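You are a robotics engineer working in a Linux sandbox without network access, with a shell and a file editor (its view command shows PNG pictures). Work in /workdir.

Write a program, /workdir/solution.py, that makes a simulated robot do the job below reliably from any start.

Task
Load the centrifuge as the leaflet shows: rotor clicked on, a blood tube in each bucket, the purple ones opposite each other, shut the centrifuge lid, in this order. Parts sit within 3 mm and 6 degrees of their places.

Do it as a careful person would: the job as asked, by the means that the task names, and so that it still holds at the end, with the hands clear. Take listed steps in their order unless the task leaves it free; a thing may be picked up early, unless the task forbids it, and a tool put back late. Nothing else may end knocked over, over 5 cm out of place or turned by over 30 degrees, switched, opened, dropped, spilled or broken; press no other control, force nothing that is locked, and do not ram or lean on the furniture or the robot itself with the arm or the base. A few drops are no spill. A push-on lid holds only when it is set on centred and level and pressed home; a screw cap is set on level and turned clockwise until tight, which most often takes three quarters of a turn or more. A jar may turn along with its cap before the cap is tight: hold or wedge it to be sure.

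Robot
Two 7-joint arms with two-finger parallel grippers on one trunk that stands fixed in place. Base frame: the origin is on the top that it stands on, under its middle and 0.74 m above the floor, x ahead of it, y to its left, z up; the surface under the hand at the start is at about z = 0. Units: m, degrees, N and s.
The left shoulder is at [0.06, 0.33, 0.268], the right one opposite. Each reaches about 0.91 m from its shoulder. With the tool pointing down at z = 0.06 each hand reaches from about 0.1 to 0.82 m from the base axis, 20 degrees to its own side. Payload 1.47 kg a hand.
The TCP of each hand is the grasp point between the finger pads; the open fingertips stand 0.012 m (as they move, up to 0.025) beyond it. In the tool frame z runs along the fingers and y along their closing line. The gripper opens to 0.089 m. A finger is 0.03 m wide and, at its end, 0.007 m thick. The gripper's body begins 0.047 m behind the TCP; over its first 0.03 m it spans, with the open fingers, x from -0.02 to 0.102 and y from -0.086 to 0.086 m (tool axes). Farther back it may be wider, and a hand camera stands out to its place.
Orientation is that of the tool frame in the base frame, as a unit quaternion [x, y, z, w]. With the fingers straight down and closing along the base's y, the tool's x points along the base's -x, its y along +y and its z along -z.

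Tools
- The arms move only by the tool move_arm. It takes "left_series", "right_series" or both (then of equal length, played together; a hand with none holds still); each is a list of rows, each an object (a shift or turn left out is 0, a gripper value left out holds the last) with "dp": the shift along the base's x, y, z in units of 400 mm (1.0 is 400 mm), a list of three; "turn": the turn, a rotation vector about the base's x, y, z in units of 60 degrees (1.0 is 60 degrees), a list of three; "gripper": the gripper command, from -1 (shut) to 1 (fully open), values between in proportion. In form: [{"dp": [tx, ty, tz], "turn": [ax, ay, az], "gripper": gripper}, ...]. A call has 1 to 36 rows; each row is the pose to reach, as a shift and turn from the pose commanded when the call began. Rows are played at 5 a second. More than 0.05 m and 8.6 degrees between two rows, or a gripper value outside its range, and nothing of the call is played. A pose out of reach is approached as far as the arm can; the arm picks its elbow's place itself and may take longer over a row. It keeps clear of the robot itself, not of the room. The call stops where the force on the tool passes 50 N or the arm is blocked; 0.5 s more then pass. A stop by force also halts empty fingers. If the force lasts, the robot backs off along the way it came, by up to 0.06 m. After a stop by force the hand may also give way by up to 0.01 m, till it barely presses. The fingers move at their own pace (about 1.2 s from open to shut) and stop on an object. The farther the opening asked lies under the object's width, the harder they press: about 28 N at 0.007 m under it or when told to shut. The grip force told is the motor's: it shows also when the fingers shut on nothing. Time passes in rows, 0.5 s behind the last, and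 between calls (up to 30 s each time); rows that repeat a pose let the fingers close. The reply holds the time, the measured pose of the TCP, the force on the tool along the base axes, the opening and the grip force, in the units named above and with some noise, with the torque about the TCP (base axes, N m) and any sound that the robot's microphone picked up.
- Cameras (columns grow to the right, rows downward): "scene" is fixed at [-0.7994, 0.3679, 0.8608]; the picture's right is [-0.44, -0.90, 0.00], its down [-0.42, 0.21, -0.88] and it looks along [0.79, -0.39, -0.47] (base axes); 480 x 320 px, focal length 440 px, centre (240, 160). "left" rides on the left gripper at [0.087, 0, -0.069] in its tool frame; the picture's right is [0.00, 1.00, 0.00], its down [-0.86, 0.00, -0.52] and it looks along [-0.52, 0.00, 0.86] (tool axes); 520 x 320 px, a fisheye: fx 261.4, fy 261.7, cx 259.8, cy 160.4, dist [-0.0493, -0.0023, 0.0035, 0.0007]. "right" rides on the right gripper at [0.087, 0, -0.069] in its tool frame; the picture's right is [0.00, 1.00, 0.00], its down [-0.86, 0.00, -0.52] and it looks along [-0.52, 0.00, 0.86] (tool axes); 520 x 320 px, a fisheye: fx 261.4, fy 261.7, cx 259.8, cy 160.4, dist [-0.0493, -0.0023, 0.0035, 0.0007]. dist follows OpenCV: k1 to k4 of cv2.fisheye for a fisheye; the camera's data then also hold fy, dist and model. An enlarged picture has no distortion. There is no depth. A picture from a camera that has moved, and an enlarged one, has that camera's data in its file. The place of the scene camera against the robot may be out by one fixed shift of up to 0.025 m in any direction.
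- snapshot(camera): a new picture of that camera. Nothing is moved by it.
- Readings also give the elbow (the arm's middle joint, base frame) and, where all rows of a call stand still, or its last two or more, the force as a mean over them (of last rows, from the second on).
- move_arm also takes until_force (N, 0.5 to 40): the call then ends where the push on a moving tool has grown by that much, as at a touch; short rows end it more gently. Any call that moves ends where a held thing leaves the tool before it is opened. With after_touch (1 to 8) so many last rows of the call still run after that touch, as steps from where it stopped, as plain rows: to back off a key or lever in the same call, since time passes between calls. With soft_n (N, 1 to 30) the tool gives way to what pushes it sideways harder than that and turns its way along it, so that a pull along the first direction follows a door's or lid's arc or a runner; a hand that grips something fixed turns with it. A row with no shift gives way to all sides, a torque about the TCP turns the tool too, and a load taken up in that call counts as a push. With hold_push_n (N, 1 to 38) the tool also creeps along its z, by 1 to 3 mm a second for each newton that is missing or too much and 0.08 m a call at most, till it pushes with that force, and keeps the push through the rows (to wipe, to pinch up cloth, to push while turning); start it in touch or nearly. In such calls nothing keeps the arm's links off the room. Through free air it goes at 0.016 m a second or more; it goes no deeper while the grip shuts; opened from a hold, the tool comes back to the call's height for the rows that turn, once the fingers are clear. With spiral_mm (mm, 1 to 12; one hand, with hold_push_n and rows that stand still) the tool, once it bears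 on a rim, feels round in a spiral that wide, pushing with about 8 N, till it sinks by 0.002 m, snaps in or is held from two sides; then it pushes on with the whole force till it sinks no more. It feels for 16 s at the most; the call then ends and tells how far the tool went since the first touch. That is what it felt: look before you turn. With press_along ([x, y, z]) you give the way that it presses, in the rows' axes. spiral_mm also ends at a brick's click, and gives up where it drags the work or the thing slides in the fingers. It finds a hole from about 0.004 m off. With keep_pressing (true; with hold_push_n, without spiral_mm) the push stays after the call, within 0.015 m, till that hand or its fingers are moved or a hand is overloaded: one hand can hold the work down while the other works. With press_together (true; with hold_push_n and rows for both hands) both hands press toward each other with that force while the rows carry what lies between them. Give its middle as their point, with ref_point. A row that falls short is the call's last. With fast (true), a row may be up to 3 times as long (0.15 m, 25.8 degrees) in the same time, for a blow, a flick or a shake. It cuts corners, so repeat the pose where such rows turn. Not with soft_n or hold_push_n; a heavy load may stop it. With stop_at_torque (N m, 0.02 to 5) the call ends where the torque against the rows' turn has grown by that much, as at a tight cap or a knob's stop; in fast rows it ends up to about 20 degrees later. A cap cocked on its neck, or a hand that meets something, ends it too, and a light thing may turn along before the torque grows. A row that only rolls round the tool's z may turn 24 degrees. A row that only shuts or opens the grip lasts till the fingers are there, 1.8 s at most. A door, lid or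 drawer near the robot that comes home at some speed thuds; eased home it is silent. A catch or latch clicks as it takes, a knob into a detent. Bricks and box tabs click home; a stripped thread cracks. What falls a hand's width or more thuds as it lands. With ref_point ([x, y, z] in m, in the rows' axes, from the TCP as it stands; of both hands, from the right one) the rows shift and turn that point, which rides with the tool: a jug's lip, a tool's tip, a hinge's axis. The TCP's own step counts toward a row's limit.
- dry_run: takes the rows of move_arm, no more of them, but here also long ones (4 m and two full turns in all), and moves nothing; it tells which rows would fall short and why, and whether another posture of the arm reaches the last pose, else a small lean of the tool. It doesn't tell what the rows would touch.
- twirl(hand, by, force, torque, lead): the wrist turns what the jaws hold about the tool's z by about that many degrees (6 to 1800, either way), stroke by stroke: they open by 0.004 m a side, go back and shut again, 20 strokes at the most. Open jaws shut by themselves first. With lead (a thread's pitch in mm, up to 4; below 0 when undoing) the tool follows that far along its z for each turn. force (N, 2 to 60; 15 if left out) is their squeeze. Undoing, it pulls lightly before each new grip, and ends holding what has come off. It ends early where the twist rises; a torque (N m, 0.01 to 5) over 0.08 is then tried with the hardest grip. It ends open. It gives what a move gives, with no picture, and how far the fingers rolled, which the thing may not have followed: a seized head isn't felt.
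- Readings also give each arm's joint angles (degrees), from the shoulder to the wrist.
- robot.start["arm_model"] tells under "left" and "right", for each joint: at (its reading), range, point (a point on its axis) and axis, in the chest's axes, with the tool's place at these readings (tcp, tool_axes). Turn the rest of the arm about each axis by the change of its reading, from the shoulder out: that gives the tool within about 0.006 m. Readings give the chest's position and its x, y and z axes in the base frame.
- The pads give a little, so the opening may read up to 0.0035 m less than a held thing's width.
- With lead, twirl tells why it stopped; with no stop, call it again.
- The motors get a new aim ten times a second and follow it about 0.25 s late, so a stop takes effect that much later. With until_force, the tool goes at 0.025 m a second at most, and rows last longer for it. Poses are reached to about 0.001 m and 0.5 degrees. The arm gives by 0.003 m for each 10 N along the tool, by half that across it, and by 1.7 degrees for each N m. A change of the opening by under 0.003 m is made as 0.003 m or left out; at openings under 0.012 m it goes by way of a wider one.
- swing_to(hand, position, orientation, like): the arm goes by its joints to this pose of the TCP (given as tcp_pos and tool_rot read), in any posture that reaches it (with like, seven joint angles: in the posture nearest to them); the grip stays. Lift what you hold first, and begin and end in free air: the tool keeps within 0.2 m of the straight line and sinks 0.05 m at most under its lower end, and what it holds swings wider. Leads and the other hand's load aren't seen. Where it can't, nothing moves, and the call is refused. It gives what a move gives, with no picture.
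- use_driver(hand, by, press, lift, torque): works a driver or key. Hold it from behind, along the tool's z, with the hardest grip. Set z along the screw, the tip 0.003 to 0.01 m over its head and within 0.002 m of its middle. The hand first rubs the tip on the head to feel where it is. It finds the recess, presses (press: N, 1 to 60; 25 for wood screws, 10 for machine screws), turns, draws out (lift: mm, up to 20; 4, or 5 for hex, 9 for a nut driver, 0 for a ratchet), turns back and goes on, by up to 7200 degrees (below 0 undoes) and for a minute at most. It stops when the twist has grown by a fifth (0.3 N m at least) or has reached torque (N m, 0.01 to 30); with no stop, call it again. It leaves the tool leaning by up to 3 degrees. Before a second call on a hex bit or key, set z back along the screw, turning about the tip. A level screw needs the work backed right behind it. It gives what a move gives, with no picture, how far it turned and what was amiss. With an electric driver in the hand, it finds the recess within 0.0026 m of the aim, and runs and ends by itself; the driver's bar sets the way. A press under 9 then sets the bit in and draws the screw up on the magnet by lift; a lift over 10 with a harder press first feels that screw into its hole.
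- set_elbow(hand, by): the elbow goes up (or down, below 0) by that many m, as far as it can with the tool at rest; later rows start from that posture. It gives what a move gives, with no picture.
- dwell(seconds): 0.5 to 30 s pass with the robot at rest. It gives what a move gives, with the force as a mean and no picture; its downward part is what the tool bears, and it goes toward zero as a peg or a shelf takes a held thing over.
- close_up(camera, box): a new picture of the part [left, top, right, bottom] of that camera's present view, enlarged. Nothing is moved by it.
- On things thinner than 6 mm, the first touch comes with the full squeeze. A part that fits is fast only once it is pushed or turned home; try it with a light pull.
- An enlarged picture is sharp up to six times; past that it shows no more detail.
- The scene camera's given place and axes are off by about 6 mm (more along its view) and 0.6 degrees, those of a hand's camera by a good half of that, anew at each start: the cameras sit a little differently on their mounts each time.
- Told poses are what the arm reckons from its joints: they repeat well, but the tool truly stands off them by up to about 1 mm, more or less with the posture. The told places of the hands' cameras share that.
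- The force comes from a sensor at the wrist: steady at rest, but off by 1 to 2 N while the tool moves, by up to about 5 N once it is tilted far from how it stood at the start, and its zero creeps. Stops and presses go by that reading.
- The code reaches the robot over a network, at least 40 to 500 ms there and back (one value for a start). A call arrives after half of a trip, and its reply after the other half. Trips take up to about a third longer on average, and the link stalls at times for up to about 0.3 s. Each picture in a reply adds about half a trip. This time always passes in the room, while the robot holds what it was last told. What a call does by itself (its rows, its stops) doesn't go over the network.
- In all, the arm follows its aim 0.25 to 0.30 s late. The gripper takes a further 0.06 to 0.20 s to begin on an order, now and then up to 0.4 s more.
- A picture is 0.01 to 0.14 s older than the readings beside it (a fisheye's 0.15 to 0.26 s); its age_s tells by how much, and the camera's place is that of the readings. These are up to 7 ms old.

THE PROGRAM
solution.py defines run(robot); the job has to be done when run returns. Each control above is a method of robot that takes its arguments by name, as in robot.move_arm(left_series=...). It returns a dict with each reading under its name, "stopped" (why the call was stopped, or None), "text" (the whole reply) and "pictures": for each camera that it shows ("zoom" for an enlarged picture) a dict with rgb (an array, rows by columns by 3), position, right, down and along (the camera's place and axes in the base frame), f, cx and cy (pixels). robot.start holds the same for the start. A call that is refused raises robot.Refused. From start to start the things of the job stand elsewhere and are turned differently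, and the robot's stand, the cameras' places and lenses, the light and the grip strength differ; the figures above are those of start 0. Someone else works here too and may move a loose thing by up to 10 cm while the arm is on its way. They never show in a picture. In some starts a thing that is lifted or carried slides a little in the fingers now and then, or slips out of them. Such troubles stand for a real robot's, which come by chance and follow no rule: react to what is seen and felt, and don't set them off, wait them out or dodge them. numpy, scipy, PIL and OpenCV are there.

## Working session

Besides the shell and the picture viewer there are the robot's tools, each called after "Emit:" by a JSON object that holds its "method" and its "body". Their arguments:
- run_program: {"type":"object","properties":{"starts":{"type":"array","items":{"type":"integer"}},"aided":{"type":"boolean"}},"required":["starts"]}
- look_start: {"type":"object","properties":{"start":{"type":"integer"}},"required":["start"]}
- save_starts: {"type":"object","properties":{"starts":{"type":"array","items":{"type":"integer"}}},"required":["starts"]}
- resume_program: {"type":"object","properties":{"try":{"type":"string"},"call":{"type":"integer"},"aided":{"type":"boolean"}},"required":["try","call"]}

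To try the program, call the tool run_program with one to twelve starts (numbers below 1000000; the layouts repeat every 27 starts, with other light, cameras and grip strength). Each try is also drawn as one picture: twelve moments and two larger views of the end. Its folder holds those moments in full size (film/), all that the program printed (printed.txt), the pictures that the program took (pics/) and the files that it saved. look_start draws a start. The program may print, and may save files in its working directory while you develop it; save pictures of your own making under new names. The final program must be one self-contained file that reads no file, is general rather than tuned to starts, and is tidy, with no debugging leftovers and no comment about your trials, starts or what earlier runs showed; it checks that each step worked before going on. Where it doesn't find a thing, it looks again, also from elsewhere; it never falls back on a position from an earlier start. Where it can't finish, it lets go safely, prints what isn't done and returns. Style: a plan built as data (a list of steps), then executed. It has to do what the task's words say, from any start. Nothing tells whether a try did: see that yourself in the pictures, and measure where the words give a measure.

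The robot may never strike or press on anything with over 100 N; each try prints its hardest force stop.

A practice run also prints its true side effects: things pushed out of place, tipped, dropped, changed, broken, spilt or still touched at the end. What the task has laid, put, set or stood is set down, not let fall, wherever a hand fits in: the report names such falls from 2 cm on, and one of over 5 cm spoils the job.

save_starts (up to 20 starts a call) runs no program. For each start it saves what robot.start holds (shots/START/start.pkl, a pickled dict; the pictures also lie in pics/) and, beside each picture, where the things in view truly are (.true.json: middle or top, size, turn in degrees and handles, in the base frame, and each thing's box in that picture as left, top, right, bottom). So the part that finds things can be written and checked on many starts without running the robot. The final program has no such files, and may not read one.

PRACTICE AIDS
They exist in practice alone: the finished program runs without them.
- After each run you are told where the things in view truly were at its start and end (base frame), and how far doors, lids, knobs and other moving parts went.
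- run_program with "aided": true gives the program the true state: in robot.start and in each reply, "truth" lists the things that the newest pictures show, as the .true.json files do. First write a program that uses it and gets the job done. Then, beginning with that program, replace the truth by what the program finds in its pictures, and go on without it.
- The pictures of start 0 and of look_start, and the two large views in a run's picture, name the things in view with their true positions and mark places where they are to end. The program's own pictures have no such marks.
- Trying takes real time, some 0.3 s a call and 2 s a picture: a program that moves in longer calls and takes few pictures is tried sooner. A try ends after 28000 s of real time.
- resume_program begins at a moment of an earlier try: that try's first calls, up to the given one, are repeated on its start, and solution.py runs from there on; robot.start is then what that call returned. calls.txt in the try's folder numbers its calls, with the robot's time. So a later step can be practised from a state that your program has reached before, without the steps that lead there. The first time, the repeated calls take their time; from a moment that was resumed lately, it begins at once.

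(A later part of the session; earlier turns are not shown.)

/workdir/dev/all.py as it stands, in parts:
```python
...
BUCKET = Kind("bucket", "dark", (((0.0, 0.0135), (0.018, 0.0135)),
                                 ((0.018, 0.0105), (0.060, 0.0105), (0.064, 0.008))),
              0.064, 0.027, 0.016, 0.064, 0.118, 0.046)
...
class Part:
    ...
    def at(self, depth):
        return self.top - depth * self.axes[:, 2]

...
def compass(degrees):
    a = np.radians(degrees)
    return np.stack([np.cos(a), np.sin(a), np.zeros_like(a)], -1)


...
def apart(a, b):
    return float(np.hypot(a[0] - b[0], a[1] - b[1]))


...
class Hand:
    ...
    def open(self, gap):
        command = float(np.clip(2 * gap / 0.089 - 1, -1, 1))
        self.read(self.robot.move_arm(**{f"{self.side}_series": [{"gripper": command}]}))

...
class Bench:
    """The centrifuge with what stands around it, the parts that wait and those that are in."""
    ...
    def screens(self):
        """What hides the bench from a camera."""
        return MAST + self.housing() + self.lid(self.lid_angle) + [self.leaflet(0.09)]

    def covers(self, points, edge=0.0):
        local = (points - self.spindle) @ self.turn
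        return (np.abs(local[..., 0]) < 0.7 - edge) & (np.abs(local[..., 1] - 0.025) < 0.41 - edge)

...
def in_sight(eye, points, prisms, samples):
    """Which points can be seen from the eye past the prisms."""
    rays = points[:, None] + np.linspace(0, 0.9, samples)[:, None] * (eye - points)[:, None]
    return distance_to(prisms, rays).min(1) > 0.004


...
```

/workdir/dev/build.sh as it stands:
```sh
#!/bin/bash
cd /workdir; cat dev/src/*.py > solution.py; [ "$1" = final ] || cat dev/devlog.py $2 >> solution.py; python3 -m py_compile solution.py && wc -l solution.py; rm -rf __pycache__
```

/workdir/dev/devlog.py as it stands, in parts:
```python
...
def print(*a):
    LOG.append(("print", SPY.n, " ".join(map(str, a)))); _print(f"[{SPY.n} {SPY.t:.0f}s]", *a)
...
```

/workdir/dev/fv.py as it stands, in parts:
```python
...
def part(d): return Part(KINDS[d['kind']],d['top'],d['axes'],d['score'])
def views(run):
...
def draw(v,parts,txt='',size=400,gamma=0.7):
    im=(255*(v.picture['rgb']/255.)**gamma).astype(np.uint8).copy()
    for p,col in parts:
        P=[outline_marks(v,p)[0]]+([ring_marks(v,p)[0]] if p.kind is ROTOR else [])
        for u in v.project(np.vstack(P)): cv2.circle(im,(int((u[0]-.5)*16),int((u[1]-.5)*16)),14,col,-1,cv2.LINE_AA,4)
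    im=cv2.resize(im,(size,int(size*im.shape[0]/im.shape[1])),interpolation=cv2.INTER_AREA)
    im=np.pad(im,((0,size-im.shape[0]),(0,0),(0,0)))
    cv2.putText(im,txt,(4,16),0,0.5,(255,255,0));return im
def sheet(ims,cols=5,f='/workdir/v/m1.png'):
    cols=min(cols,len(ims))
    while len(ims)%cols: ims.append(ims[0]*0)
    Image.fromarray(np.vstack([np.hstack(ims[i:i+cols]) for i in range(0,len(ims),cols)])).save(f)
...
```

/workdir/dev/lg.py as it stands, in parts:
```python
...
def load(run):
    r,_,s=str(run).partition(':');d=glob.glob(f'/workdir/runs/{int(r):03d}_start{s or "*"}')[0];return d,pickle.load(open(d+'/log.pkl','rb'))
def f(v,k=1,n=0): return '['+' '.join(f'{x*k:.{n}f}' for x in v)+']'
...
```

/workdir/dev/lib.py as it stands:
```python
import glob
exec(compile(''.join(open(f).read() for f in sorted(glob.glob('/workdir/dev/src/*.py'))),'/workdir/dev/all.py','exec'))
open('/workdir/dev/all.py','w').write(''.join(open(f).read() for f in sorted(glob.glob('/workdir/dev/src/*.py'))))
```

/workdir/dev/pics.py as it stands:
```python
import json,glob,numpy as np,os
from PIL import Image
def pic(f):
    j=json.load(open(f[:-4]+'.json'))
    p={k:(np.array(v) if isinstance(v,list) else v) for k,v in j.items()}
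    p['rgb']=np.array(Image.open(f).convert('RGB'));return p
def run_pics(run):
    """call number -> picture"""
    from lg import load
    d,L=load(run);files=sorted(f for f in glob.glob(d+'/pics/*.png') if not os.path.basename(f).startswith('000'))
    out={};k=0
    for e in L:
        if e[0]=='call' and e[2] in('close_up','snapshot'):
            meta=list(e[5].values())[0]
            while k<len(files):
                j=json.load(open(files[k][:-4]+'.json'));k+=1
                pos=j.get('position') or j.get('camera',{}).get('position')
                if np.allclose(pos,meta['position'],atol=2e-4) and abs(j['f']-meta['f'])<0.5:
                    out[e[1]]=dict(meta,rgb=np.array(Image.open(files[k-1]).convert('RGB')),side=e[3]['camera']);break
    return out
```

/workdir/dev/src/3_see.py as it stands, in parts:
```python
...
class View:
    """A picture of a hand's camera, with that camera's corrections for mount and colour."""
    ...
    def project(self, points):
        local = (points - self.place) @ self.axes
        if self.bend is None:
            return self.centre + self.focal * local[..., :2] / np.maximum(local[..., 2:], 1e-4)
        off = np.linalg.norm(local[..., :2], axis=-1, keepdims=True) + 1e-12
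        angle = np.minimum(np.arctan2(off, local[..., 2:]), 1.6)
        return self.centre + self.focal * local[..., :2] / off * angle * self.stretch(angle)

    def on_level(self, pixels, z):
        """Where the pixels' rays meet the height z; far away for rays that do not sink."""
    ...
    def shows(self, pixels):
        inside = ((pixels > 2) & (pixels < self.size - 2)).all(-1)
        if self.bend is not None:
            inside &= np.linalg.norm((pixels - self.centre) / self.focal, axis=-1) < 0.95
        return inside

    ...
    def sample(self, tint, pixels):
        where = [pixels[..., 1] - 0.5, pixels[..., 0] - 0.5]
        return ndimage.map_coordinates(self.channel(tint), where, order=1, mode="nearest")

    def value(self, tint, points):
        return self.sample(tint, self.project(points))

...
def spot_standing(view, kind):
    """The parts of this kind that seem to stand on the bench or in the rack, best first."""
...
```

View /workdir/runs/018_start134/film.png

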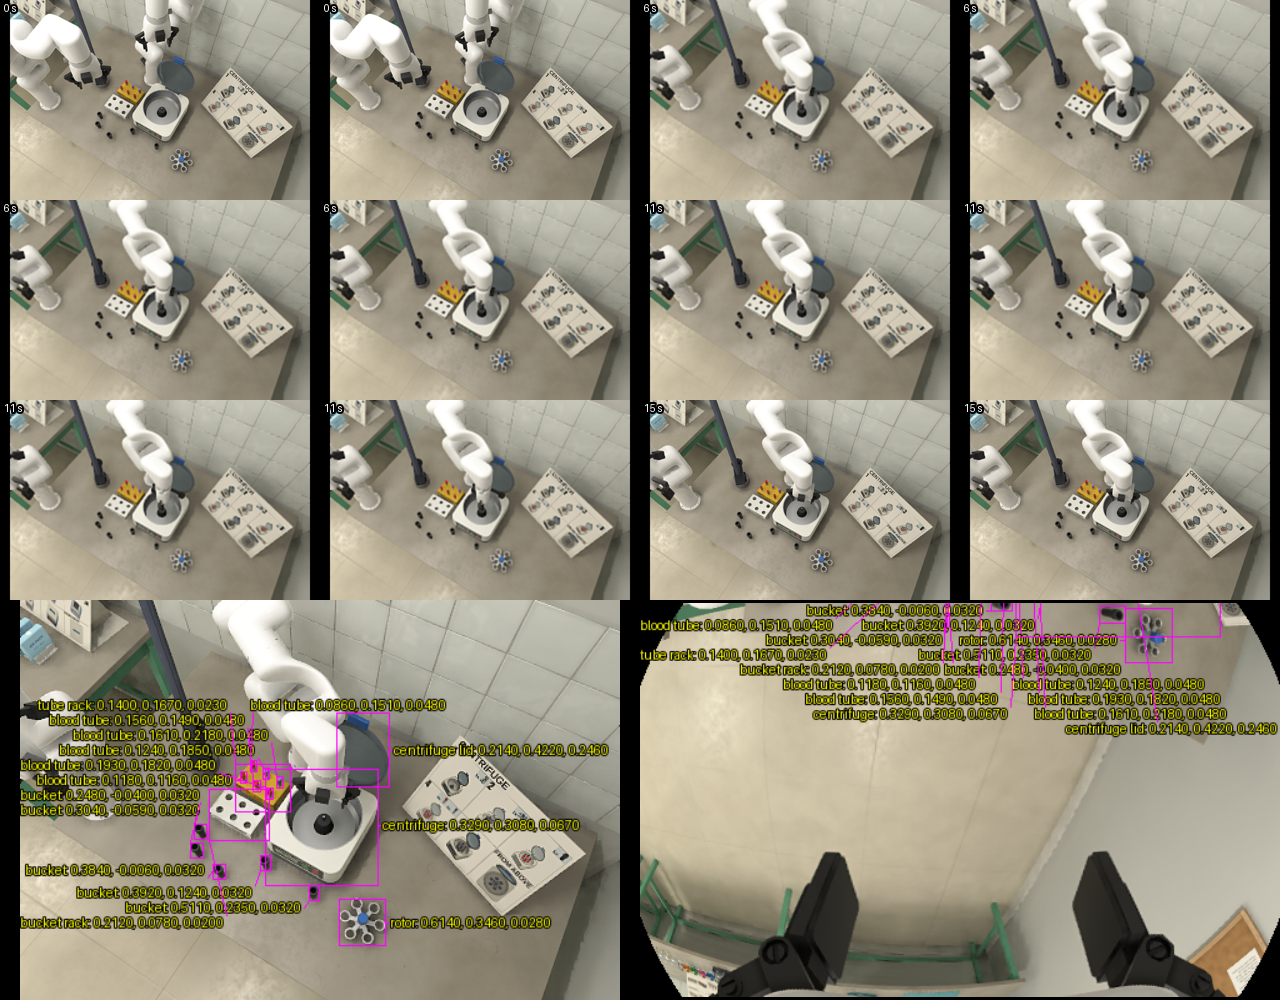

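```bash
cd /workdir; dev/build.sh dev; python3 -m pyflakes solution.py 2>&1 | head
```

```text
1833 solution.py
python3.13: No module named pyflakes
```

Emit:
{"method": "run_program", "body": {"starts": [109,112,129], "aided": true}}

```text
start 109: the program ran to its end; ended at 571 s after 331 calls; force stops 0; side effects: none; picture: runs/019_start109/film.png
truly, at the start (base frame, m): bucket middle [0.494, 0.213, 0.032], turned -26.0 degrees; bucket middle [0.28, -0.025, 0.032], turned -127.0 degrees; bucket middle [0.068, 0.099, 0.032], turned 168.0 degrees; bucket middle [0.402, 0.126, 0.032], turned -118.0 degrees; bucket middle [0.09, 0.237, 0.032], turned -154.0 degrees; bucket middle [0.17, 0.408, 0.032], turned 175.0 degrees; blood tube middle [0.132, 0.2, 0.048], turned -18.0 degrees; blood tube middle [0.127, 0.131, 0.048], turned 7.0 degrees; blood tube middle [0.201, 0.197, 0.048], turned 32.0 degrees; blood tube middle [0.169, 0.233, 0.048], turned 57.0 degrees; blood tube middle [0.164, 0.164, 0.048], turned 82.0 degrees; blood tube middle [0.095, 0.166, 0.048], turned 107.0 degrees; rotor middle [0.574, 0.414, 0.028], turned -43.0 degrees; centrifuge lid middle [0.214, 0.422, 0.246], turned to 100.0 degrees (shut 0.0, open 100.0)
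truly, at the end (base frame, m): bucket middle [0.368, 0.301, 0.086], turned 26.0 degrees; blood tube middle [0.357, 0.347, 0.108], turned -123.0 degrees; blood tube middle [0.277, 0.327, 0.108], turned -68.0 degrees; blood tube middle [0.288, 0.28, 0.108], turned -3.0 degrees; blood tube middle [0.333, 0.267, 0.108], turned 37.0 degrees; blood tube middle [0.311, 0.362, 0.108], turned 107.0 degrees; centrifuge lid middle [0.325, 0.311, 0.141], turned to -0.0 degrees (shut 0.0, open 100.0); centrifuge middle [0.329, 0.308, 0.067], turned 45.0 degrees; bucket rack middle [0.212, 0.078, 0.02], turned 45.0 degrees; tube rack middle [0.148, 0.182, 0.023], turned 42.0 degrees
truly, parts that move: centrifuge lid turns from 0 (shut) to 100 (open) degrees: 100 at the start, -0 to 100 on the way, -0 at the end
[76 128s] hang a bucket in ring 1: no free way for the right arm
[331 571s] The centrifuge is loaded and shut.
[331 571s] real 1196s cpu 30s

start 112: the program ran to its end; ended at 785 s after 403 calls; force stops 0; side effects: none; picture: runs/019_start112/film.png
truly, at the start (base frame, m): bucket middle [0.167, -0.294, 0.032], turned 13.0 degrees; bucket middle [0.314, 0.018, 0.032], turned -28.0 degrees; bucket middle [0.495, 0.007, 0.032], turned -109.0 degrees; bucket middle [0.057, -0.199, 0.032], turned 55.0 degrees; bucket middle [0.103, -0.232, 0.032], turned 150.0 degrees; bucket middle [0.007, -0.112, 0.032], turned 151.0 degrees; blood tube middle [0.221, -0.004, 0.048], turned -110.0 degrees; blood tube middle [0.152, 0.003, 0.048], turned -85.0 degrees; blood tube middle [0.217, -0.073, 0.048], turned -60.0 degrees; blood tube middle [0.253, -0.042, 0.048], turned -35.0 degrees; blood tube middle [0.185, -0.035, 0.048], turned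 -10.0 degrees; blood tube middle [0.189, 0.034, 0.048], turned 15.0 degrees; rotor middle [0.465, -0.596, 0.028], turned 159.0 degrees; centrifuge lid middle [0.493, -0.143, 0.246], turned to 100.0 degrees (shut 0.0, open 100.0)
truly, at the end (base frame, m): bucket middle [0.374, -0.297, 0.086], turned -66.0 degrees; blood tube middle [0.398, -0.203, 0.108], turned 165.0 degrees; rotor middle [0.385, -0.251, 0.108], turned -165.0 degrees; centrifuge lid middle [0.382, -0.254, 0.141], turned to -0.0 degrees (shut 0.0, open 100.0); centrifuge middle [0.378, -0.258, 0.067], turned -45.0 degrees; bucket rack middle [0.148, -0.141, 0.02], turned -45.0 degrees; tube rack middle [0.203, -0.02, 0.023], turned -50.0 degrees
truly, parts that move: centrifuge lid turns from 0 (shut) to 100 (open) degrees: 100 at the start, -0 to 100 on the way, -0 at the end
[67 130s] hang a bucket in ring 1: no free way for the left arm
[213 424s] hang a bucket in ring 6: no bucket could be taken where it seemed to be
[223 446s] hang a bucket in ring 6: no free way for the left arm
[403 785s] The centrifuge is loaded and shut.
[403 785s] real 1630s cpu 82s

start 129: the program ran to its end; ended at 919 s after 445 calls; force stops 0; side effects: none; picture: runs/019_start129/film.png
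truly, at the start (base frame, m): bucket middle [0.525, 0.52, 0.032], turned 78.0 degrees; bucket middle [0.595, 0.37, 0.032], turned 180.0 degrees; bucket middle [0.125, 0.267, 0.032], turned 155.0 degrees; bucket middle [0.171, 0.483, 0.032], turned -164.0 degrees; bucket middle [0.266, 0.673, 0.032], turned -179.0 degrees; bucket middle [0.313, 0.714, 0.032], turned 2.0 degrees; blood tube middle [0.41, 0.594, 0.048], turned -152.0 degrees; blood tube middle [0.363, 0.645, 0.048], turned -127.0 degrees; blood tube middle [0.36, 0.545, 0.048], turned -102.0 degrees; blood tube middle [0.408, 0.544, 0.048], turned -77.0 degrees; blood tube middle [0.362, 0.595, 0.048], turned -52.0 degrees; blood tube middle [0.411, 0.644, 0.048], turned -27.0 degrees; rotor middle [0.177, 0.057, 0.028], turned -27.0 degrees; centrifuge lid middle [0.497, 0.3, 0.246], turned to 100.0 degrees (shut 0.0, open 100.0)
truly, at the end (base frame, m): bucket middle [0.345, 0.348, 0.086], turned 79.0 degrees; bucket middle [0.304, 0.324, 0.086], turned 167.0 degrees; bucket middle [0.304, 0.275, 0.086], turned 41.0 degrees; bucket middle [0.386, 0.276, 0.086], turned 106.0 degrees; bucket middle [0.387, 0.324, 0.086], turned -120.0 degrees; blood tube middle [0.345, 0.348, 0.108], turned 179.0 degrees; blood tube middle [0.304, 0.323, 0.108], turned -156.0 degrees; blood tube middle [0.386, 0.275, 0.108], turned -116.0 degrees; blood tube middle [0.345, 0.252, 0.108], turned -106.0 degrees; blood tube middle [0.387, 0.323, 0.108], turned -112.0 degrees; blood tube middle [0.304, 0.275, 0.108], turned -101.0 degrees; rotor middle [0.345, 0.3, 0.108], turned -30.0 degrees; centrifuge lid middle [0.341, 0.3, 0.141], turned to -0.0 degrees (shut 0.0, open 100.0); centrifuge middle [0.335, 0.3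, 0.067], turned -90.0 degrees; bucket rack middle [0.255, 0.545, 0.02], turned -90.0 degrees; tube rack middle [0.385, 0.593, 0.023], turned -92.0 degrees
truly, parts that move: centrifuge lid turns from 0 (shut) to 100 (open) degrees: 100 at the start, 0 to 100 on the way, -0 at the end
[212 392s] hang a bucket in ring 6: no bucket could be taken where it seemed to be
[281 627s] hang a bucket in ring 6: no bucket could be taken where it seemed to be
[445 919s] The centrifuge is loaded and shut.
[445 919s] real 1973s cpu 230s
```

```bash
cd /workdir/dev; python3 lg.py 19:112 150 260 -b | cut -c1-230 | grep -v waiting | head -90
```

```text
   fit bucket 2 [338.9 -262.3 227.1] d [-0.2 0.2 -0.1] tilt 0.0 share 0.55
159 322s l move_ [338.7 -264.4 127.2] F[-0.3 0.0 0.1] g26.4 29r [0 0 -113]until_force=4 STOP stopped in row 29  
   fit bucket 2 [339.1 -262.7 118.0] d [0.1 1.1 0.0] tilt 0.0 share 0.77
   chosen bucket [121 -38] left 3.3 lean 8
   chosen bucket [167 -290] left 7.8 lean 12
   fit bucket 2 [166.2 -293.2 64.0] d [0.4 -1.0 0.0] tilt 0.0 share 0.95
   fit bucket 2 [166.2 -293.2 64.0] d [4.3 -4.2 0.0] tilt 0.0 share 0.95
   fit bucket 2 [159.2 -287.0 64.0] d [1.2 -1.1 0.0] tilt 0.0 share 0.13
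   fit bucket 2 [166.2 -293.2 64.0] d [-3.5 2.1 0.0] tilt 0.0 share 0.94
   chosen bucket [166 -293] left 8.0 lean -6
   fit bucket 2 [167.5 -294.0 64.0] d [-1.2 0.3 0.0] tilt 0.0 share 0.66
   fit bucket 2 [167.5 -294.0 64.0] d [-6.2 0.9 0.0] tilt 0.0 share 0.66
   fit bucket 2 [178.4 -293.8 64.0] d [-0.3 1.6 0.0] tilt 0.0 share 0.22
   fit bucket 2 [167.5 -294.0 64.0] d [3.8 -0.2 0.0] tilt 0.0 share 0.66
   chosen bucket [168 -294] left 7.8 lean -6
  > search
   chosen bucket [169 -120] left 3.9 lean 8
   fit bucket 2 [172.8 -132.6 64.0] d [4.1 -1.5 0.0] tilt 0.0 share 0.14
   fit bucket 2 [170.4 -136.0 64.0] d [0.0 -0.2 0.0] tilt 0.0 share 0.15
   fit bucket 2 [170.5 -136.0 64.0] d [-1.5 4.6 0.0] tilt 0.0 share 0.15
   fit bucket 2 [167.1 -126.4 64.0] d [0.0 0.0 0.0] tilt 0.0 share 0.00
   chosen bucket [198 -165] left 4.5 lean 8
   chosen bucket [170 -193] left 2.9 lean 8
   chosen bucket [171 -291] left 8.5 lean -6
   fit bucket 2 [167.3 -294.3 64.0] d [-1.3 3.3 0.0] tilt 0.0 share 0.86
   fit bucket 2 [170.5 -296.9 64.0] d [-2.3 3.4 0.0] tilt 0.0 share 0.38
   fit bucket 2 [175.3 -301.4 64.0] d [-1.7 1.7 0.0] tilt 0.0 share 0.25
   fit bucket 2 [167.3 -294.3 64.0] d [2.8 0.6 0.0] tilt 0.0 share 0.86
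  ## hang a bucket in ring 6: no bucket could be taken where it seemed to be
   chosen bucket [167 -294] left 9.2 lean -6
217 REFUSED swing_to [78 33 0 88 6 55 128] it found no way there; nothing moved
219 REFUSED swing_to [78 33 0 88 6 55 128] it found no way there; nothing moved
221 REFUSED swing_to [78 33 0 88 6 55 128] it found no way there; nothing moved
223 REFUSED swing_to [78 33 0 88 6 55 128] it found no way there; nothing moved
  ## hang a bucket in ring 6: no free way for the left arm
   chosen bucket [167 -294] left 9.0 lean -6
   fit bucket 2 [165.4 -293.2 64.0] d [2.7 2.4 0.0] tilt 0.0 share 0.81
   fit bucket 2 [165.4 -293.2 64.0] d [6.2 -1.1 0.0] tilt 0.0 share 0.80
   fit bucket 2 [161.0 -291.4 64.0] d [5.4 -2.8 0.0] tilt 0.0 share 0.25
   fit bucket 2 [165.4 -293.2 64.0] d [-0.9 5.9 0.0] tilt 0.0 share 0.81
237 REFUSED swing_to [62 52 0 39 4 84 143] it found no way there; nothing moved
   fit bucket 2 [375.4 -297.3 226.1] d [2.3 -0.3 0.4] tilt 0.0 share 0.35
242 495s l move_ [373.3 -301.7 175.7] F[-0.2 -0.3 -0.2] g28.8 29r [0 0 -113]until_force=4 STOP stopped in row 18  
243 496s l move_ [373.8 -302.4 175.3] F[0.0 -0.2 -0.3] g28.0 14r [0 0 -52]until_force=7 STOP stopped in row 4 ( 
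244 498s l move_ [376.5 -302.6 174.1] F[0.0 -0.1 -0.4] g25.9 13r [0 0 -52]until_force=10 STOP stopped in row 5 ( 
247 502s l move_ [373.2 -306.1 174.1] F[-0.4 -0.2 -0.3] g25.9 14r [0 0 -56]until_force=4 STOP stopped in row 4 ( 
248 504s l move_ [373.2 -306.1 174.1] F[-0.5 0.0 0.0] g25.9 13r [0 0 -51]until_force=7 STOP stopped in row 3 ( 
249 505s l move_ [373.4 -306.2 173.4] F[-0.7 0.2 -1.0] g25.6 13r [0 0 -51]until_force=10 STOP stopped in row 4 ( 
252 509s l move_ [373.3 -298.0 173.7] F[-0.2 -0.3 -0.2] g25.6 14r [0 0 -55]until_force=4 STOP stopped in row 3 ( 
253 511s l move_ [373.3 -298.2 173.5] F[-0.6 -0.7 0.2] g25.6 13r [0 0 -50]until_force=7 STOP stopped in row 4 ( 
254 513s l move_ [373.2 -298.1 173.4] F[-0.7 -1.0 0.2] g25.6 13r [0 0 -50]until_force=10 STOP stopped in row 4 ( 
257 517s l move_ [376.8 -301.3 173.9] F[-0.5 -0.3 -0.6] g25.6 14r [0 0 -55]until_force=4 STOP stopped in row 3 ( 
258 518s l move_ [376.7 -301.2 173.8] F[-0.8 -0.1 -0.2] g25.6 13r [0 0 -50]until_force=7 STOP stopped in row 3 ( 
259 520s l move_ [376.7 -301.3 173.8] F[-0.9 0.0 0.1] g25.6 13r [0 0 -50]until_force=10 STOP stopped in row 4 ( 
```

```bash
cd /workdir/dev; python3 lg.py 19:112 160 185 | cut -c1-200 | grep -v "waiting\|fit "; python3 - <<'E'
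from lg import *
d,L=load('19:112')
for e in L:
    if e[0]=='call' and e[2]=='dry_run': print(e[1],e[4]['text'][:420].replace('\n',' | '))
E
```

```text
160 324s l move_ [338.7 -264.4 127.2] F[-0.1 -0.1 -0.3] g26.4 1r  
161 325s l move_ [338.8 -264.4 127.1] F[-0.1 -0.2 -0.5] g38.4 1r  
162 327s l move_ [338.5 -264.2 214.7] F[-0.1 -0.2 -0.9] g38.4 4r [0 0 88] 
163 close_up left
   chosen bucket [121 -38] left 3.3 lean 8
164 330s l move_ [338.6 -264.5 215.1] F[-0.1 -0.2 -0.6] g53.1 1r  
165 331s l swing [349.4 -259.2 239.4] F[0.1 0.1 -0.3] g53.1 q[63 41 2 57 -1 82 -70] dq2 
166 334s l swing [128.8 -33.4 135.4] F[-0.2 -0.2 -0.6] g53.1 q[75 -13 1 148 12 43 -82] dq1 
167 snapshot left
168 close_up left
   chosen bucket [167 -290] left 7.8 lean 12
169 344s l move_ [128.8 -33.5 135.2] F[-0.2 -0.1 -0.7] g41.3 1r  
170 346s r swing [-176.7 -170.7 601.0] F[0.5 0.2 0.5] g37.6 q[77 -35 42 72 2 119 143] dq4 
171 350s l swing [154.5 -17.6 353.5] F[-0.1 -0.1 -0.7] g41.3 q[68 -25 1 121 9 82 -143] dq0 
172 352s l swing [177.1 -298.8 134.7] F[-0.2 0.0 -1.0] g41.3 q[74 48 4 60 5 81 -141] dq4 
173 snapshot left
174 close_up left
175 dry_run None
   chosen bucket [166 -293] left 8.0 lean -6
176 361s l move_ [177.3 -298.6 135.4] F[-0.2 0.0 -0.6] g41.3 1r  
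177 363s l swing [238.0 -347.4 208.5] F[-0.3 -0.1 -0.2] g41.3 q[72 47 4 53 4 74 -141] dq2 
178 365s l swing [211.5 -384.4 269.8] F[-0.6 -0.8 -1.0] g41.3 q[74 45 1 50 12 70 -128] dq2 
179 369s l swing [229.0 -288.3 199.6] F[-0.2 0.1 -0.6] g41.3 q[75 36 -4 72 9 73 61] dq0 
180 371s l swing [179.9 -295.2 136.3] F[-0.2 0.0 -0.5] g41.3 q[76 39 1 76 5 67 68] dq1 
181 snapshot left
182 close_up left
183 dry_run None
   chosen bucket [168 -294] left 7.8 lean -6
184 381s l move_ [179.8 -295.1 135.0] F[-0.4 -0.2 -0.6] g41.3 1r  
185 382s l swing [204.3 -341.8 212.7] F[-0.4 -1.1 -0.5] g41.3 q[74 38 2 69 9 64 68] dq2 
32 every row is in reach
57 every row is in reach
85 every row is in reach
109 every row is in reach
129 every row is in reach
149 every row is in reach
175 left hand would fall short: row 3 (row 3: the arm would meet the robot's body; short by 0.031 m and 0.0 degrees; another posture of the arm reaches the last pose)
183 left hand would fall short: row 5, 6 (row 5: the arm would meet the other arm; short by 0.042 m and 0.0 degrees; no clear posture reaches the last pose from here; it does with the tool turned by [-15.0, 2.0, 2.0] degrees about the base axes)
213 left hand would fall short: row 3, 4 (row 3: the arm would meet the robot's body; short by 0.047 m and 0.0 degrees; another posture of the arm reaches the last pose)
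230 every row is in reach
277 every row is in reach
296 every row is in reach
317 every row is in reach
336 every row is in reach
356 every row is in reach
377 every row is in reach
```

```bash
cd /workdir/dev; python3 lg.py 19:112 226 275 | cut -c1-170 | grep -v "waiting"; python3 fv.py 19:112 229 240 157
```

```text
226 462s l swing [175.4 -217.8 346.2] F[-0.2 -0.3 -0.9] g41.3 q[70 3 7 99 4 62 -129] dq7 
227 464s l swing [174.2 -278.8 135.0] F[-0.6 -0.6 -0.4] g41.3 q[80 24 -1 106 7 34 -130] dq1 
228 snapshot left
229 close_up left
   fit bucket 2 [165.4 -293.2 64.0] d [2.7 2.4 0.0] tilt 0.0 share 0.81
   fit bucket 2 [165.4 -293.2 64.0] d [6.2 -1.1 0.0] tilt 0.0 share 0.80
   fit bucket 2 [161.0 -291.4 64.0] d [5.4 -2.8 0.0] tilt 0.0 share 0.25
   fit bucket 2 [165.4 -293.2 64.0] d [-0.9 5.9 0.0] tilt 0.0 share 0.81
230 dry_run None
231 467s l move_ [172.2 -277.8 134.9] F[-0.2 -0.5 -0.6] g41.3 1r [-2 1 0] 
232 470s l move_ [171.6 -291.3 74.1] F[-0.2 -0.3 -0.6] g41.3 13r [-0 -14 -61]until_force=6 
233 472s l move_ [171.6 -291.4 74.0] F[-0.1 -0.2 -0.4] g28.8 1r  
234 474s l move_ [172.3 -278.0 184.3] F[-0.2 -0.3 -0.9] g28.8 6r [0 14 110] 
235 476s r swing [-102.0 -186.5 589.0] F[0.0 0.2 0.1] g37.6 q[69 -36 37 72 2 132 137] dq4 
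236 479s l swing [236.3 -7.1 540.0] F[0.1 0.0 -0.5] g28.8 q[66 -4 -4 67 -0 117 -128] dq4 
237 REFUSED swing_to [62 52 0 39 4 84 143] it found no way there; nothing moved
238 487s l swing [370.3 -278.8 263.8] F[-0.2 -0.4 -0.9] g28.8 q[62 49 0 40 3 88 124] dq1 
239 488s l swing [373.6 -302.2 236.1] F[-0.1 0.1 -0.7] g28.8 q[63 53 -2 38 6 84 143] dq2 
240 close_up left
   fit bucket 2 [375.4 -297.3 226.1] d [2.3 -0.3 0.4] tilt 0.0 share 0.35
241 490s l move_ [373.5 -302.0 236.3] F[-0.2 -0.2 -0.8] g28.8 1r [-0 0 -0] 
242 495s l move_ [373.3 -301.7 175.7] F[-0.2 -0.3 -0.2] g28.8 29r [0 0 -113]until_force=4 STOP stopped in row 18  
243 496s l move_ [373.8 -302.4 175.3] F[0.0 -0.2 -0.3] g28.0 14r [0 0 -52]until_force=7 STOP stopped in row 4 ( 
244 498s l move_ [376.5 -302.6 174.1] F[0.0 -0.1 -0.4] g25.9 13r [0 0 -52]until_force=10 STOP stopped in row 5 ( 
245 499s l move_ [376.5 -302.7 174.2] F[-0.2 -0.1 -0.8] g25.9 1r  
246 500s l move_ [373.4 -305.9 180.0] F[0.0 -0.2 -0.5] g25.9 2r [-4 -3 5] 
247 502s l move_ [373.2 -306.1 174.1] F[-0.4 -0.2 -0.3] g25.9 14r [0 0 -56]until_force=4 STOP stopped in row 4 ( 
248 504s l move_ [373.2 -306.1 174.1] F[-0.5 0.0 0.0] g25.9 13r [0 0 -51]until_force=7 STOP stopped in row 3 ( 
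249 505s l move_ [373.4 -306.2 173.4] F[-0.7 0.2 -1.0] g25.6 13r [0 0 -51]until_force=10 STOP stopped in row 4 ( 
250 506s l move_ [373.2 -306.1 173.9] F[-0.4 -0.4 -1.1] g25.6 1r  
251 508s l move_ [373.2 -297.2 178.9] F[-0.2 -0.2 -1.1] g25.6 2r [0 8 6] 
252 509s l move_ [373.3 -298.0 173.7] F[-0.2 -0.3 -0.2] g25.6 14r [0 0 -55]until_force=4 STOP stopped in row 3 ( 
253 511s l move_ [373.3 -298.2 173.5] F[-0.6 -0.7 0.2] g25.6 13r [0 0 -50]until_force=7 STOP stopped in row 4 ( 
254 513s l move_ [373.2 -298.1 173.4] F[-0.7 -1.0 0.2] g25.6 13r [0 0 -50]until_force=10 STOP stopped in row 4 ( 
255 514s l move_ [373.3 -298.1 173.4] F[-0.9 -0.8 0.1] g25.6 1r  
256 515s l move_ [376.8 -301.5 178.4] F[0.4 -0.6 -1.2] g25.6 2r [4 -4 5] 
257 517s l move_ [376.8 -301.3 173.9] F[-0.5 -0.3 -0.6] g25.6 14r [0 0 -55]until_force=4 STOP stopped in row 3 ( 
258 518s l move_ [376.7 -301.2 173.8] F[-0.8 -0.1 -0.2] g25.6 13r [0 0 -50]until_force=7 STOP stopped in row 3 ( 
259 520s l move_ [376.7 -301.3 173.8] F[-0.9 0.0 0.1] g25.6 13r [0 0 -50]until_force=10 STOP stopped in row 4 ( 
260 521s l move_ [376.7 -301.4 173.8] F[-0.5 0.0 -0.1] g25.6 1r  
261 522s l move_ [369.8 -301.4 178.8] F[-0.1 -0.3 -0.8] g25.6 2r [-8 0 5] 
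262 524s l move_ [370.1 -303.1 169.9] F[0.3 -1.9 -0.5] g25.6 14r [0 0 -55]until_force=4 STOP stopped in row 5 ( 
263 527s l move_ [371.6 -301.1 128.3] F[1.5 -0.6 5.5] g25.6 12r [0 0 -46]until_force=7 
264 528s l move_ [371.6 -301.1 128.2] F[1.5 -0.5 5.5] g25.6 1r  
265 531s l move_ [371.6 -301.0 128.1] F[-0.1 -0.4 -0.8] g38.1 1r  
266 533s l move_ [371.2 -299.2 214.0] F[0.0 -0.1 -0.8] g38.1 4r [2 2 92] 
267 close_up left
   fit bucket 2 [372.4 -296.5 118.0] d [-1.5 0.4 0.0] tilt 0.0 share 0.88
   chosen red tube [189 33] right 2.0 lean 0
268 536s r move_ [-102.0 -186.5 589.0] F[0.0 0.2 0.0] g33.6 1r  
269 538s l swing [267.1 -100.7 464.9] F[-0.3 -0.3 -1.1] g38.1 q[66 4 -3 74 3 99 142] dq1 
270 540s l swing [133.1 176.9 540.0] F[-0.1 -0.4 -0.5] g38.1 q[61 -39 1 95 1 124 140] dq3 
271 543s l swing [-69.8 169.8 555.4] F[-0.3 -0.3 -0.9] g38.1 q[83 -35 26 84 2 128 139] dq6 
272 545s l swing [-204.8 342.9 545.7] F[-0.1 -0.5 -0.8] g38.1 q[108 -30 50 74 2 131 138] dq6 
273 547s r swing [150.1 -85.1 539.8] F[-0.1 0.3 -0.3] g33.6 q[66 -25 2 87 1 119 136] dq4 
274 550s r swing [188.6 33.3 145.6] F[0.1 0.4 -0.1] g33.6 q[66 -9 4 142 1 48 130] dq5 
275 snapshot right
```

View /workdir/v/m1.png

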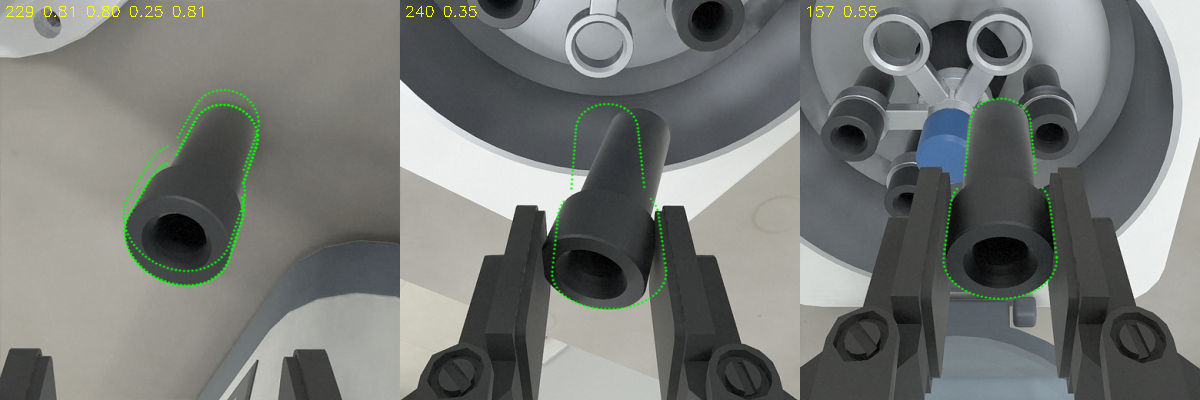

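```bash
cd /workdir/dev; python3 - <<'E'
from lg import *
d,L=load('19:112')
for e in L:
    if e[0]=='call' and e[1] in (229,232,233,234,240,242,244,249,263,266):
        r=e[4]
        p=np.array(r['left_tcp_pos']);Rm=R.from_quat(r['left_tool_rot']).as_matrix()
        t=[x for x in r.get('truth',[]) if x['name']=='bucket' and np.hypot(*(np.array(x['centre'])-p)[:2])<0.03]
        print(e[1],f(p,1000,1),'z',f(Rm[:,2],1,2),'y',f(Rm[:,1],1,2),[(x['centre'],x.get('tilt'),x['size']) for x in t])
E
python3 lg.py 19:129 150 290 -b | cut -c1-200 | grep -v "waiting\|fit " | head -70
```

```text
158 269s l move_ [308.1 323.4 159.7] F[0.1 -0.2 -0.5] g26.9 29r [0 0 -112]until_force=4 STOP stopped in row 21  
159 272s l move_ [308.0 323.5 127.9] F[0.5 -0.4 0.6] g26.9 10r [0 0 -39]until_force=7 STOP stopped in row 10  
  > search
   chosen bucket [277 493] left 5.2 lean 0
   chosen bucket [277 540] left 7.7 lean 30
   chosen bucket [235 545] left 3.7 lean -8
  > search
   chosen bucket [231 593] left 5.5 lean 0
   chosen bucket [277 590] left 3.1 lean 0
   chosen bucket [231 547] left 3.5 lean 0
   chosen bucket [234 500] left 3.6 lean -8
  > search
  > search
  > search
   chosen bucket [225 593] left 4.6 lean 0
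  ## hang a bucket in ring 6: no bucket could be taken where it seemed to be
  > search
   chosen bucket [281 494] left 4.6 lean 0
  > search
  > search
  > search
   chosen bucket [277 599] left 2.8 lean 0
  > search
  > search
  > search
   chosen bucket [283 594] left 3.5 lean 0
  > search
  > search
  > search
   chosen bucket [226 598] left 4.5 lean 0
   chosen bucket [281 544] left 4.4 lean -8
  > search
   chosen bucket [226 493] left 5.8 lean 0
  > search
  > search
  > search
   chosen bucket [229 490] left 4.9 lean 0
  > search
  > search
  > search
   chosen bucket [279 485] left 4.0 lean 0
  ## hang a bucket in ring 6: no bucket could be taken where it seemed to be
   chosen bucket [122 268] right 12.0 lean -12Traceback (most recent call last):
  File "<stdin>", line 6, in <module>
KeyError: 'left_tcp_pos'
```

```bash
cd /workdir/dev; cat lib.py pics.py; ls /workdir/runs; python3 lg.py 19:129 150 200 | grep waiting | head -4 | cut -c1-400
```

```text
import glob
exec(compile(''.join(open(f).read() for f in sorted(glob.glob('/workdir/dev/src/*.py'))),'/workdir/dev/all.py','exec'))
open('/workdir/dev/all.py','w').write(''.join(open(f).read() for f in sorted(glob.glob('/workdir/dev/src/*.py'))))
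import json,glob,numpy as np,os
from PIL import Image
def pic(f):
    j=json.load(open(f[:-4]+'.json'))
    p={k:(np.array(v) if isinstance(v,list) else v) for k,v in j.items()}
    p['rgb']=np.array(Image.open(f).convert('RGB'));return p
def run_pics(run):
    """call number -> picture"""
    from lg import load
    d,L=load(run);files=sorted(f for f in glob.glob(d+'/pics/*.png') if not os.path.basename(f).startswith('000'))
    out={};k=0
    for e in L:
        if e[0]=='call' and e[2] in('close_up','snapshot'):
            meta=list(e[5].values())[0]
            while k<len(files):
                j=json.load(open(files[k][:-4]+'.json'));k+=1
                pos=j.get('position') or j.get('camera',{}).get('position')
                if np.allclose(pos,meta['position'],atol=2e-4) and abs(j['f']-meta['f'])<0.5:
                    out[e[1]]=dict(meta,rgb=np.array(Image.open(files[k-1]).convert('RGB')),side=e[3]['camera']);break
    return out
003_start0
004_start0
005_start0
006_start0
007_start0
008_start0
009_start0
010_start0
011_start0
012_start0
013_start31
013_start37
013_start38
013_start48
015_start0
016_start13
017_start13
018_start109
018_start110
018_start112
018_start115
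018_start118
018_start119
018_start123
018_start124
018_start126
018_start129
018_start131
018_start134
019_start109
019_start112
019_start129
   waiting bu[234 500]0.9 re[359 545]1.0 re[360 594]1.0 re[413 644]1.0 re[361 643]1.0 pu[424 531]1.0 pu[408 589]1.0 bu[121 267]1.0 bu[157 14]0.3 bu[136 293]0.7 re[426 624]0.4 bu[354 659]0.2 pu[407 547]0.6 bu[279 644]0.2 re[442 620]0.4 re[373 590]0.4 re[377 636]0.4 re[397 576]0.4 pu[421 589]0.4 pu[438 530]0.4 bu[277 493]0.9 bu[277 540]0.8 bu[232 540]0.7 bu[278 589]0.5 bu[233 588]0.4
   waiting bu[234 500]0.6 re[359 545]1.0 re[360 594]1.0 re[413 644]1.0 re[361 643]1.0 pu[424 531]0.7 pu[408 589]1.0 bu[121 267]1.0 bu[157 14]0.3 bu[136 293]0.7 bu[354 659]0.4 pu[407 547]1.0 bu[279 644]0.2 re[442 620]0.4 re[358 574]0.5 re[361 624]0.7 pu[438 530]0.4 bu[277 493]0.6 bu[277 540]0.8 bu[232 540]0.4 bu[278 589]0.5 bu[233 588]0.4 bu[425 681]0.4 bu[362 571]0.3 re[404 622]0.7 pu[397 524]0.3
   waiting bu[234 500]0.6 re[359 545]1.0 re[360 594]1.0 re[413 644]1.0 re[361 643]1.0 pu[424 531]0.7 pu[408 589]1.0 bu[121 267]1.0 bu[157 14]0.3 bu[136 293]0.7 pu[407 547]1.0 re[442 620]0.4 re[358 574]0.5 re[351 632]0.7 pu[438 530]0.4 bu[276 546]0.8 bu[235 545]0.7 bu[277 590]0.8 bu[235 588]0.4 bu[362 571]0.3 re[395 633]0.7 pu[397 524]0.3 bu[428 654]0.4 bu[374 655]0.4
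   waiting bu[234 500]0.3 re[359 545]1.0 re[360 594]1.0 re[413 644]1.0 re[361 643]1.0 pu[424 531]0.4 pu[408 589]1.0 bu[121 267]1.0 bu[157 14]0.3 bu[136 293]0.8 pu[407 547]1.0 re[442 620]0.4 re[358 574]0.2 re[351 632]0.4 pu[438 530]0.4 bu[235 545]0.4 bu[277 590]0.5 re[395 633]0.7 bu[428 654]0.4 bu[374 655]0.4 bu[321 568]0.4 bu[377 525]0.3 re[346 557]0.6 re[343 603]0.3 pu[391 554]0.4
```

```bash
cd /workdir/dev; cat > t21.py <<'E'
"""dataset of wide pictures with truth: pickles (run, call, view picture, fix, white, spindle, degrees, truth)"""
import sys,pickle,glob
from fv import *
out=[]
for run in sys.argv[1:]:
    L,V=views(run);cal=[e[2] for e in L if e[0]=='fit_centrifuge']
    if not cal: continue
    white={};side=None
    for e in L:
        if e[0]=='call' and e[2] in('snapshot','close_up'): side=e[3]['camera']
        if e[0]=='fit_part': white.setdefault(side,e[2]['white'])
    for e in L:
        if e[0]=='call' and e[2]=='snapshot' and e[1] in V and 'truth' in e[4]:
            v=V[e[1]];v.white=white.get(e[3]['camera'],v.white)
            out.append(dict(run=run,n=e[1],view=v,spindle=cal[0][1],degrees=cal[0][2],truth=e[4]['truth']))
pickle.dump([dict(o,view=dict(o['view'].__dict__)) for o in out],open('/tmp/wide.pkl','wb'));print(len(out))
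E
python3 t21.py 12 13:31 13:37 13:38 13:48 19:109 19:112 19:129
cat > t22.py <<'E'
from fv import *
import pickle
def wides():
    for o in pickle.load(open('/tmp/wide.pkl','rb')):
        v=View.__new__(View);v.__dict__.update(o['view']);v.channels={};v.__dict__.pop('colours',None);o['view']=v;yield o
if __name__=='__main__':
  rows=[]
  for o in wides():
    v=o['view'];b=Bench(o['spindle'],o['degrees']);sc=b.screens()
    T=[t for t in o['truth'] if t['name']=='bucket'];racks=[t for t in o['truth'] if t['name']=='bucket rack']
    cells=b.cells();px=v.project(cells*[1,1,0]);ok=v.shows(px)&in_sight(v.place,cells*[1,1,0.3],sc,14)
    med=np.median(v.sample('light',px[ok])) if ok.sum()>5 else np.nan
    for p in spot_standing(v,BUCKET):
        if not(b.covers(p.top) and in_sight(v.place,np.array([p.top,p.at(.02),p.at(.05)]),sc,70).all()) or p.score<0.4: continue
        d=min([apart(p.top,t['centre']) for t in T if t['centre'][2]<0.04],default=9)
        hole=min([apart(p.top,t['centre']) for t in racks],default=9)<0.09
        c=v.on_level(v.project(p.at(0.02)),0.04)
        ring=v.value('light',c+0.021*compass(np.arange(0,360,30.)))-med
        rows.append((d<0.02,hole,p.score,np.median(ring),np.percentile(ring,25),np.linalg.norm(p.top-v.place),(v.place-p.top)[2]/np.linalg.norm(p.top-v.place)))
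  r=np.array(rows,float)
  np.set_printoptions(precision=2,suppress=True,linewidth=200)
  for name,m in(('true',r[:,0]==1),('hole',(r[:,0]==0)&(r[:,1]==1)),('other',(r[:,0]==0)&(r[:,1]==0))):
    print(name,m.sum());print(np.nanpercentile(r[m][:,2:],[0,5,25,50,75,95,100],axis=0).T)
E
python3 t22.py
```

```text
104
true 107
[[ 0.43  0.64  0.89  0.98  1.05  1.18  1.33]
 [-1.21 -0.75 -0.42 -0.27 -0.07  0.07  0.21]
 [-1.55 -1.37 -1.1  -0.89 -0.55 -0.18 -0.  ]
 [ 0.15  0.16  0.2   0.38  0.45  0.57  0.68]
 [ 0.28  0.38  0.67  0.79  0.86  0.96  0.99]]
hole 104
[[ 0.4   0.43  0.5   0.63  0.73  0.86  0.98]
 [-1.34 -0.87  0.18  0.43  0.51  0.58  0.6 ]
 [-1.62 -1.26  0.11  0.41  0.49  0.57  0.59]
 [ 0.13  0.15  0.22  0.36  0.36  0.37  0.45]
 [ 0.46  0.62  0.96  0.97  0.99  1.    1.  ]]
other 94
[[ 0.4   0.4   0.42  0.45  0.57  0.65  0.98]
 [-2.07 -1.75 -1.16 -0.78 -0.35 -0.05  0.19]
 [-2.33 -1.98 -1.4  -1.13 -0.85 -0.28 -0.08]
 [ 0.16  0.18  0.23  0.28  0.39  0.56  0.7 ]
 [ 0.2   0.38  0.5   0.62  0.69  0.86  0.94]]
```

```bash
cd /workdir/dev; cat > t23.py <<'E'
"""in-hand pictures with truth"""
import sys
from fv import *
def inhand(run):
    L,V=views(run)
    for i,e in enumerate(L):
        if e[0]=='enter' and e[2]=='examine_load':
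            c=next(x for x in L[i:] if x[0]=='call');fit=next(x for x in L[i:] if x[0]=='fit_part')
            if c[1] in V: yield c[1],V[c[1]],part(fit[2]['guess']),fit[2],c[4]
if __name__=='__main__':
    ims=[]
    for run in sys.argv[1:]:
        H=list(inhand(run))
        for k in (0,7,9,11,12):
            n,v,g,f,r=H[k];ims.append(draw(v,[],f"{run} {n} {f['share']:.2f}",size=330))
    sheet(ims)
E
python3 t23.py 19:109 19:112 19:129
```

```text
(no output)
```

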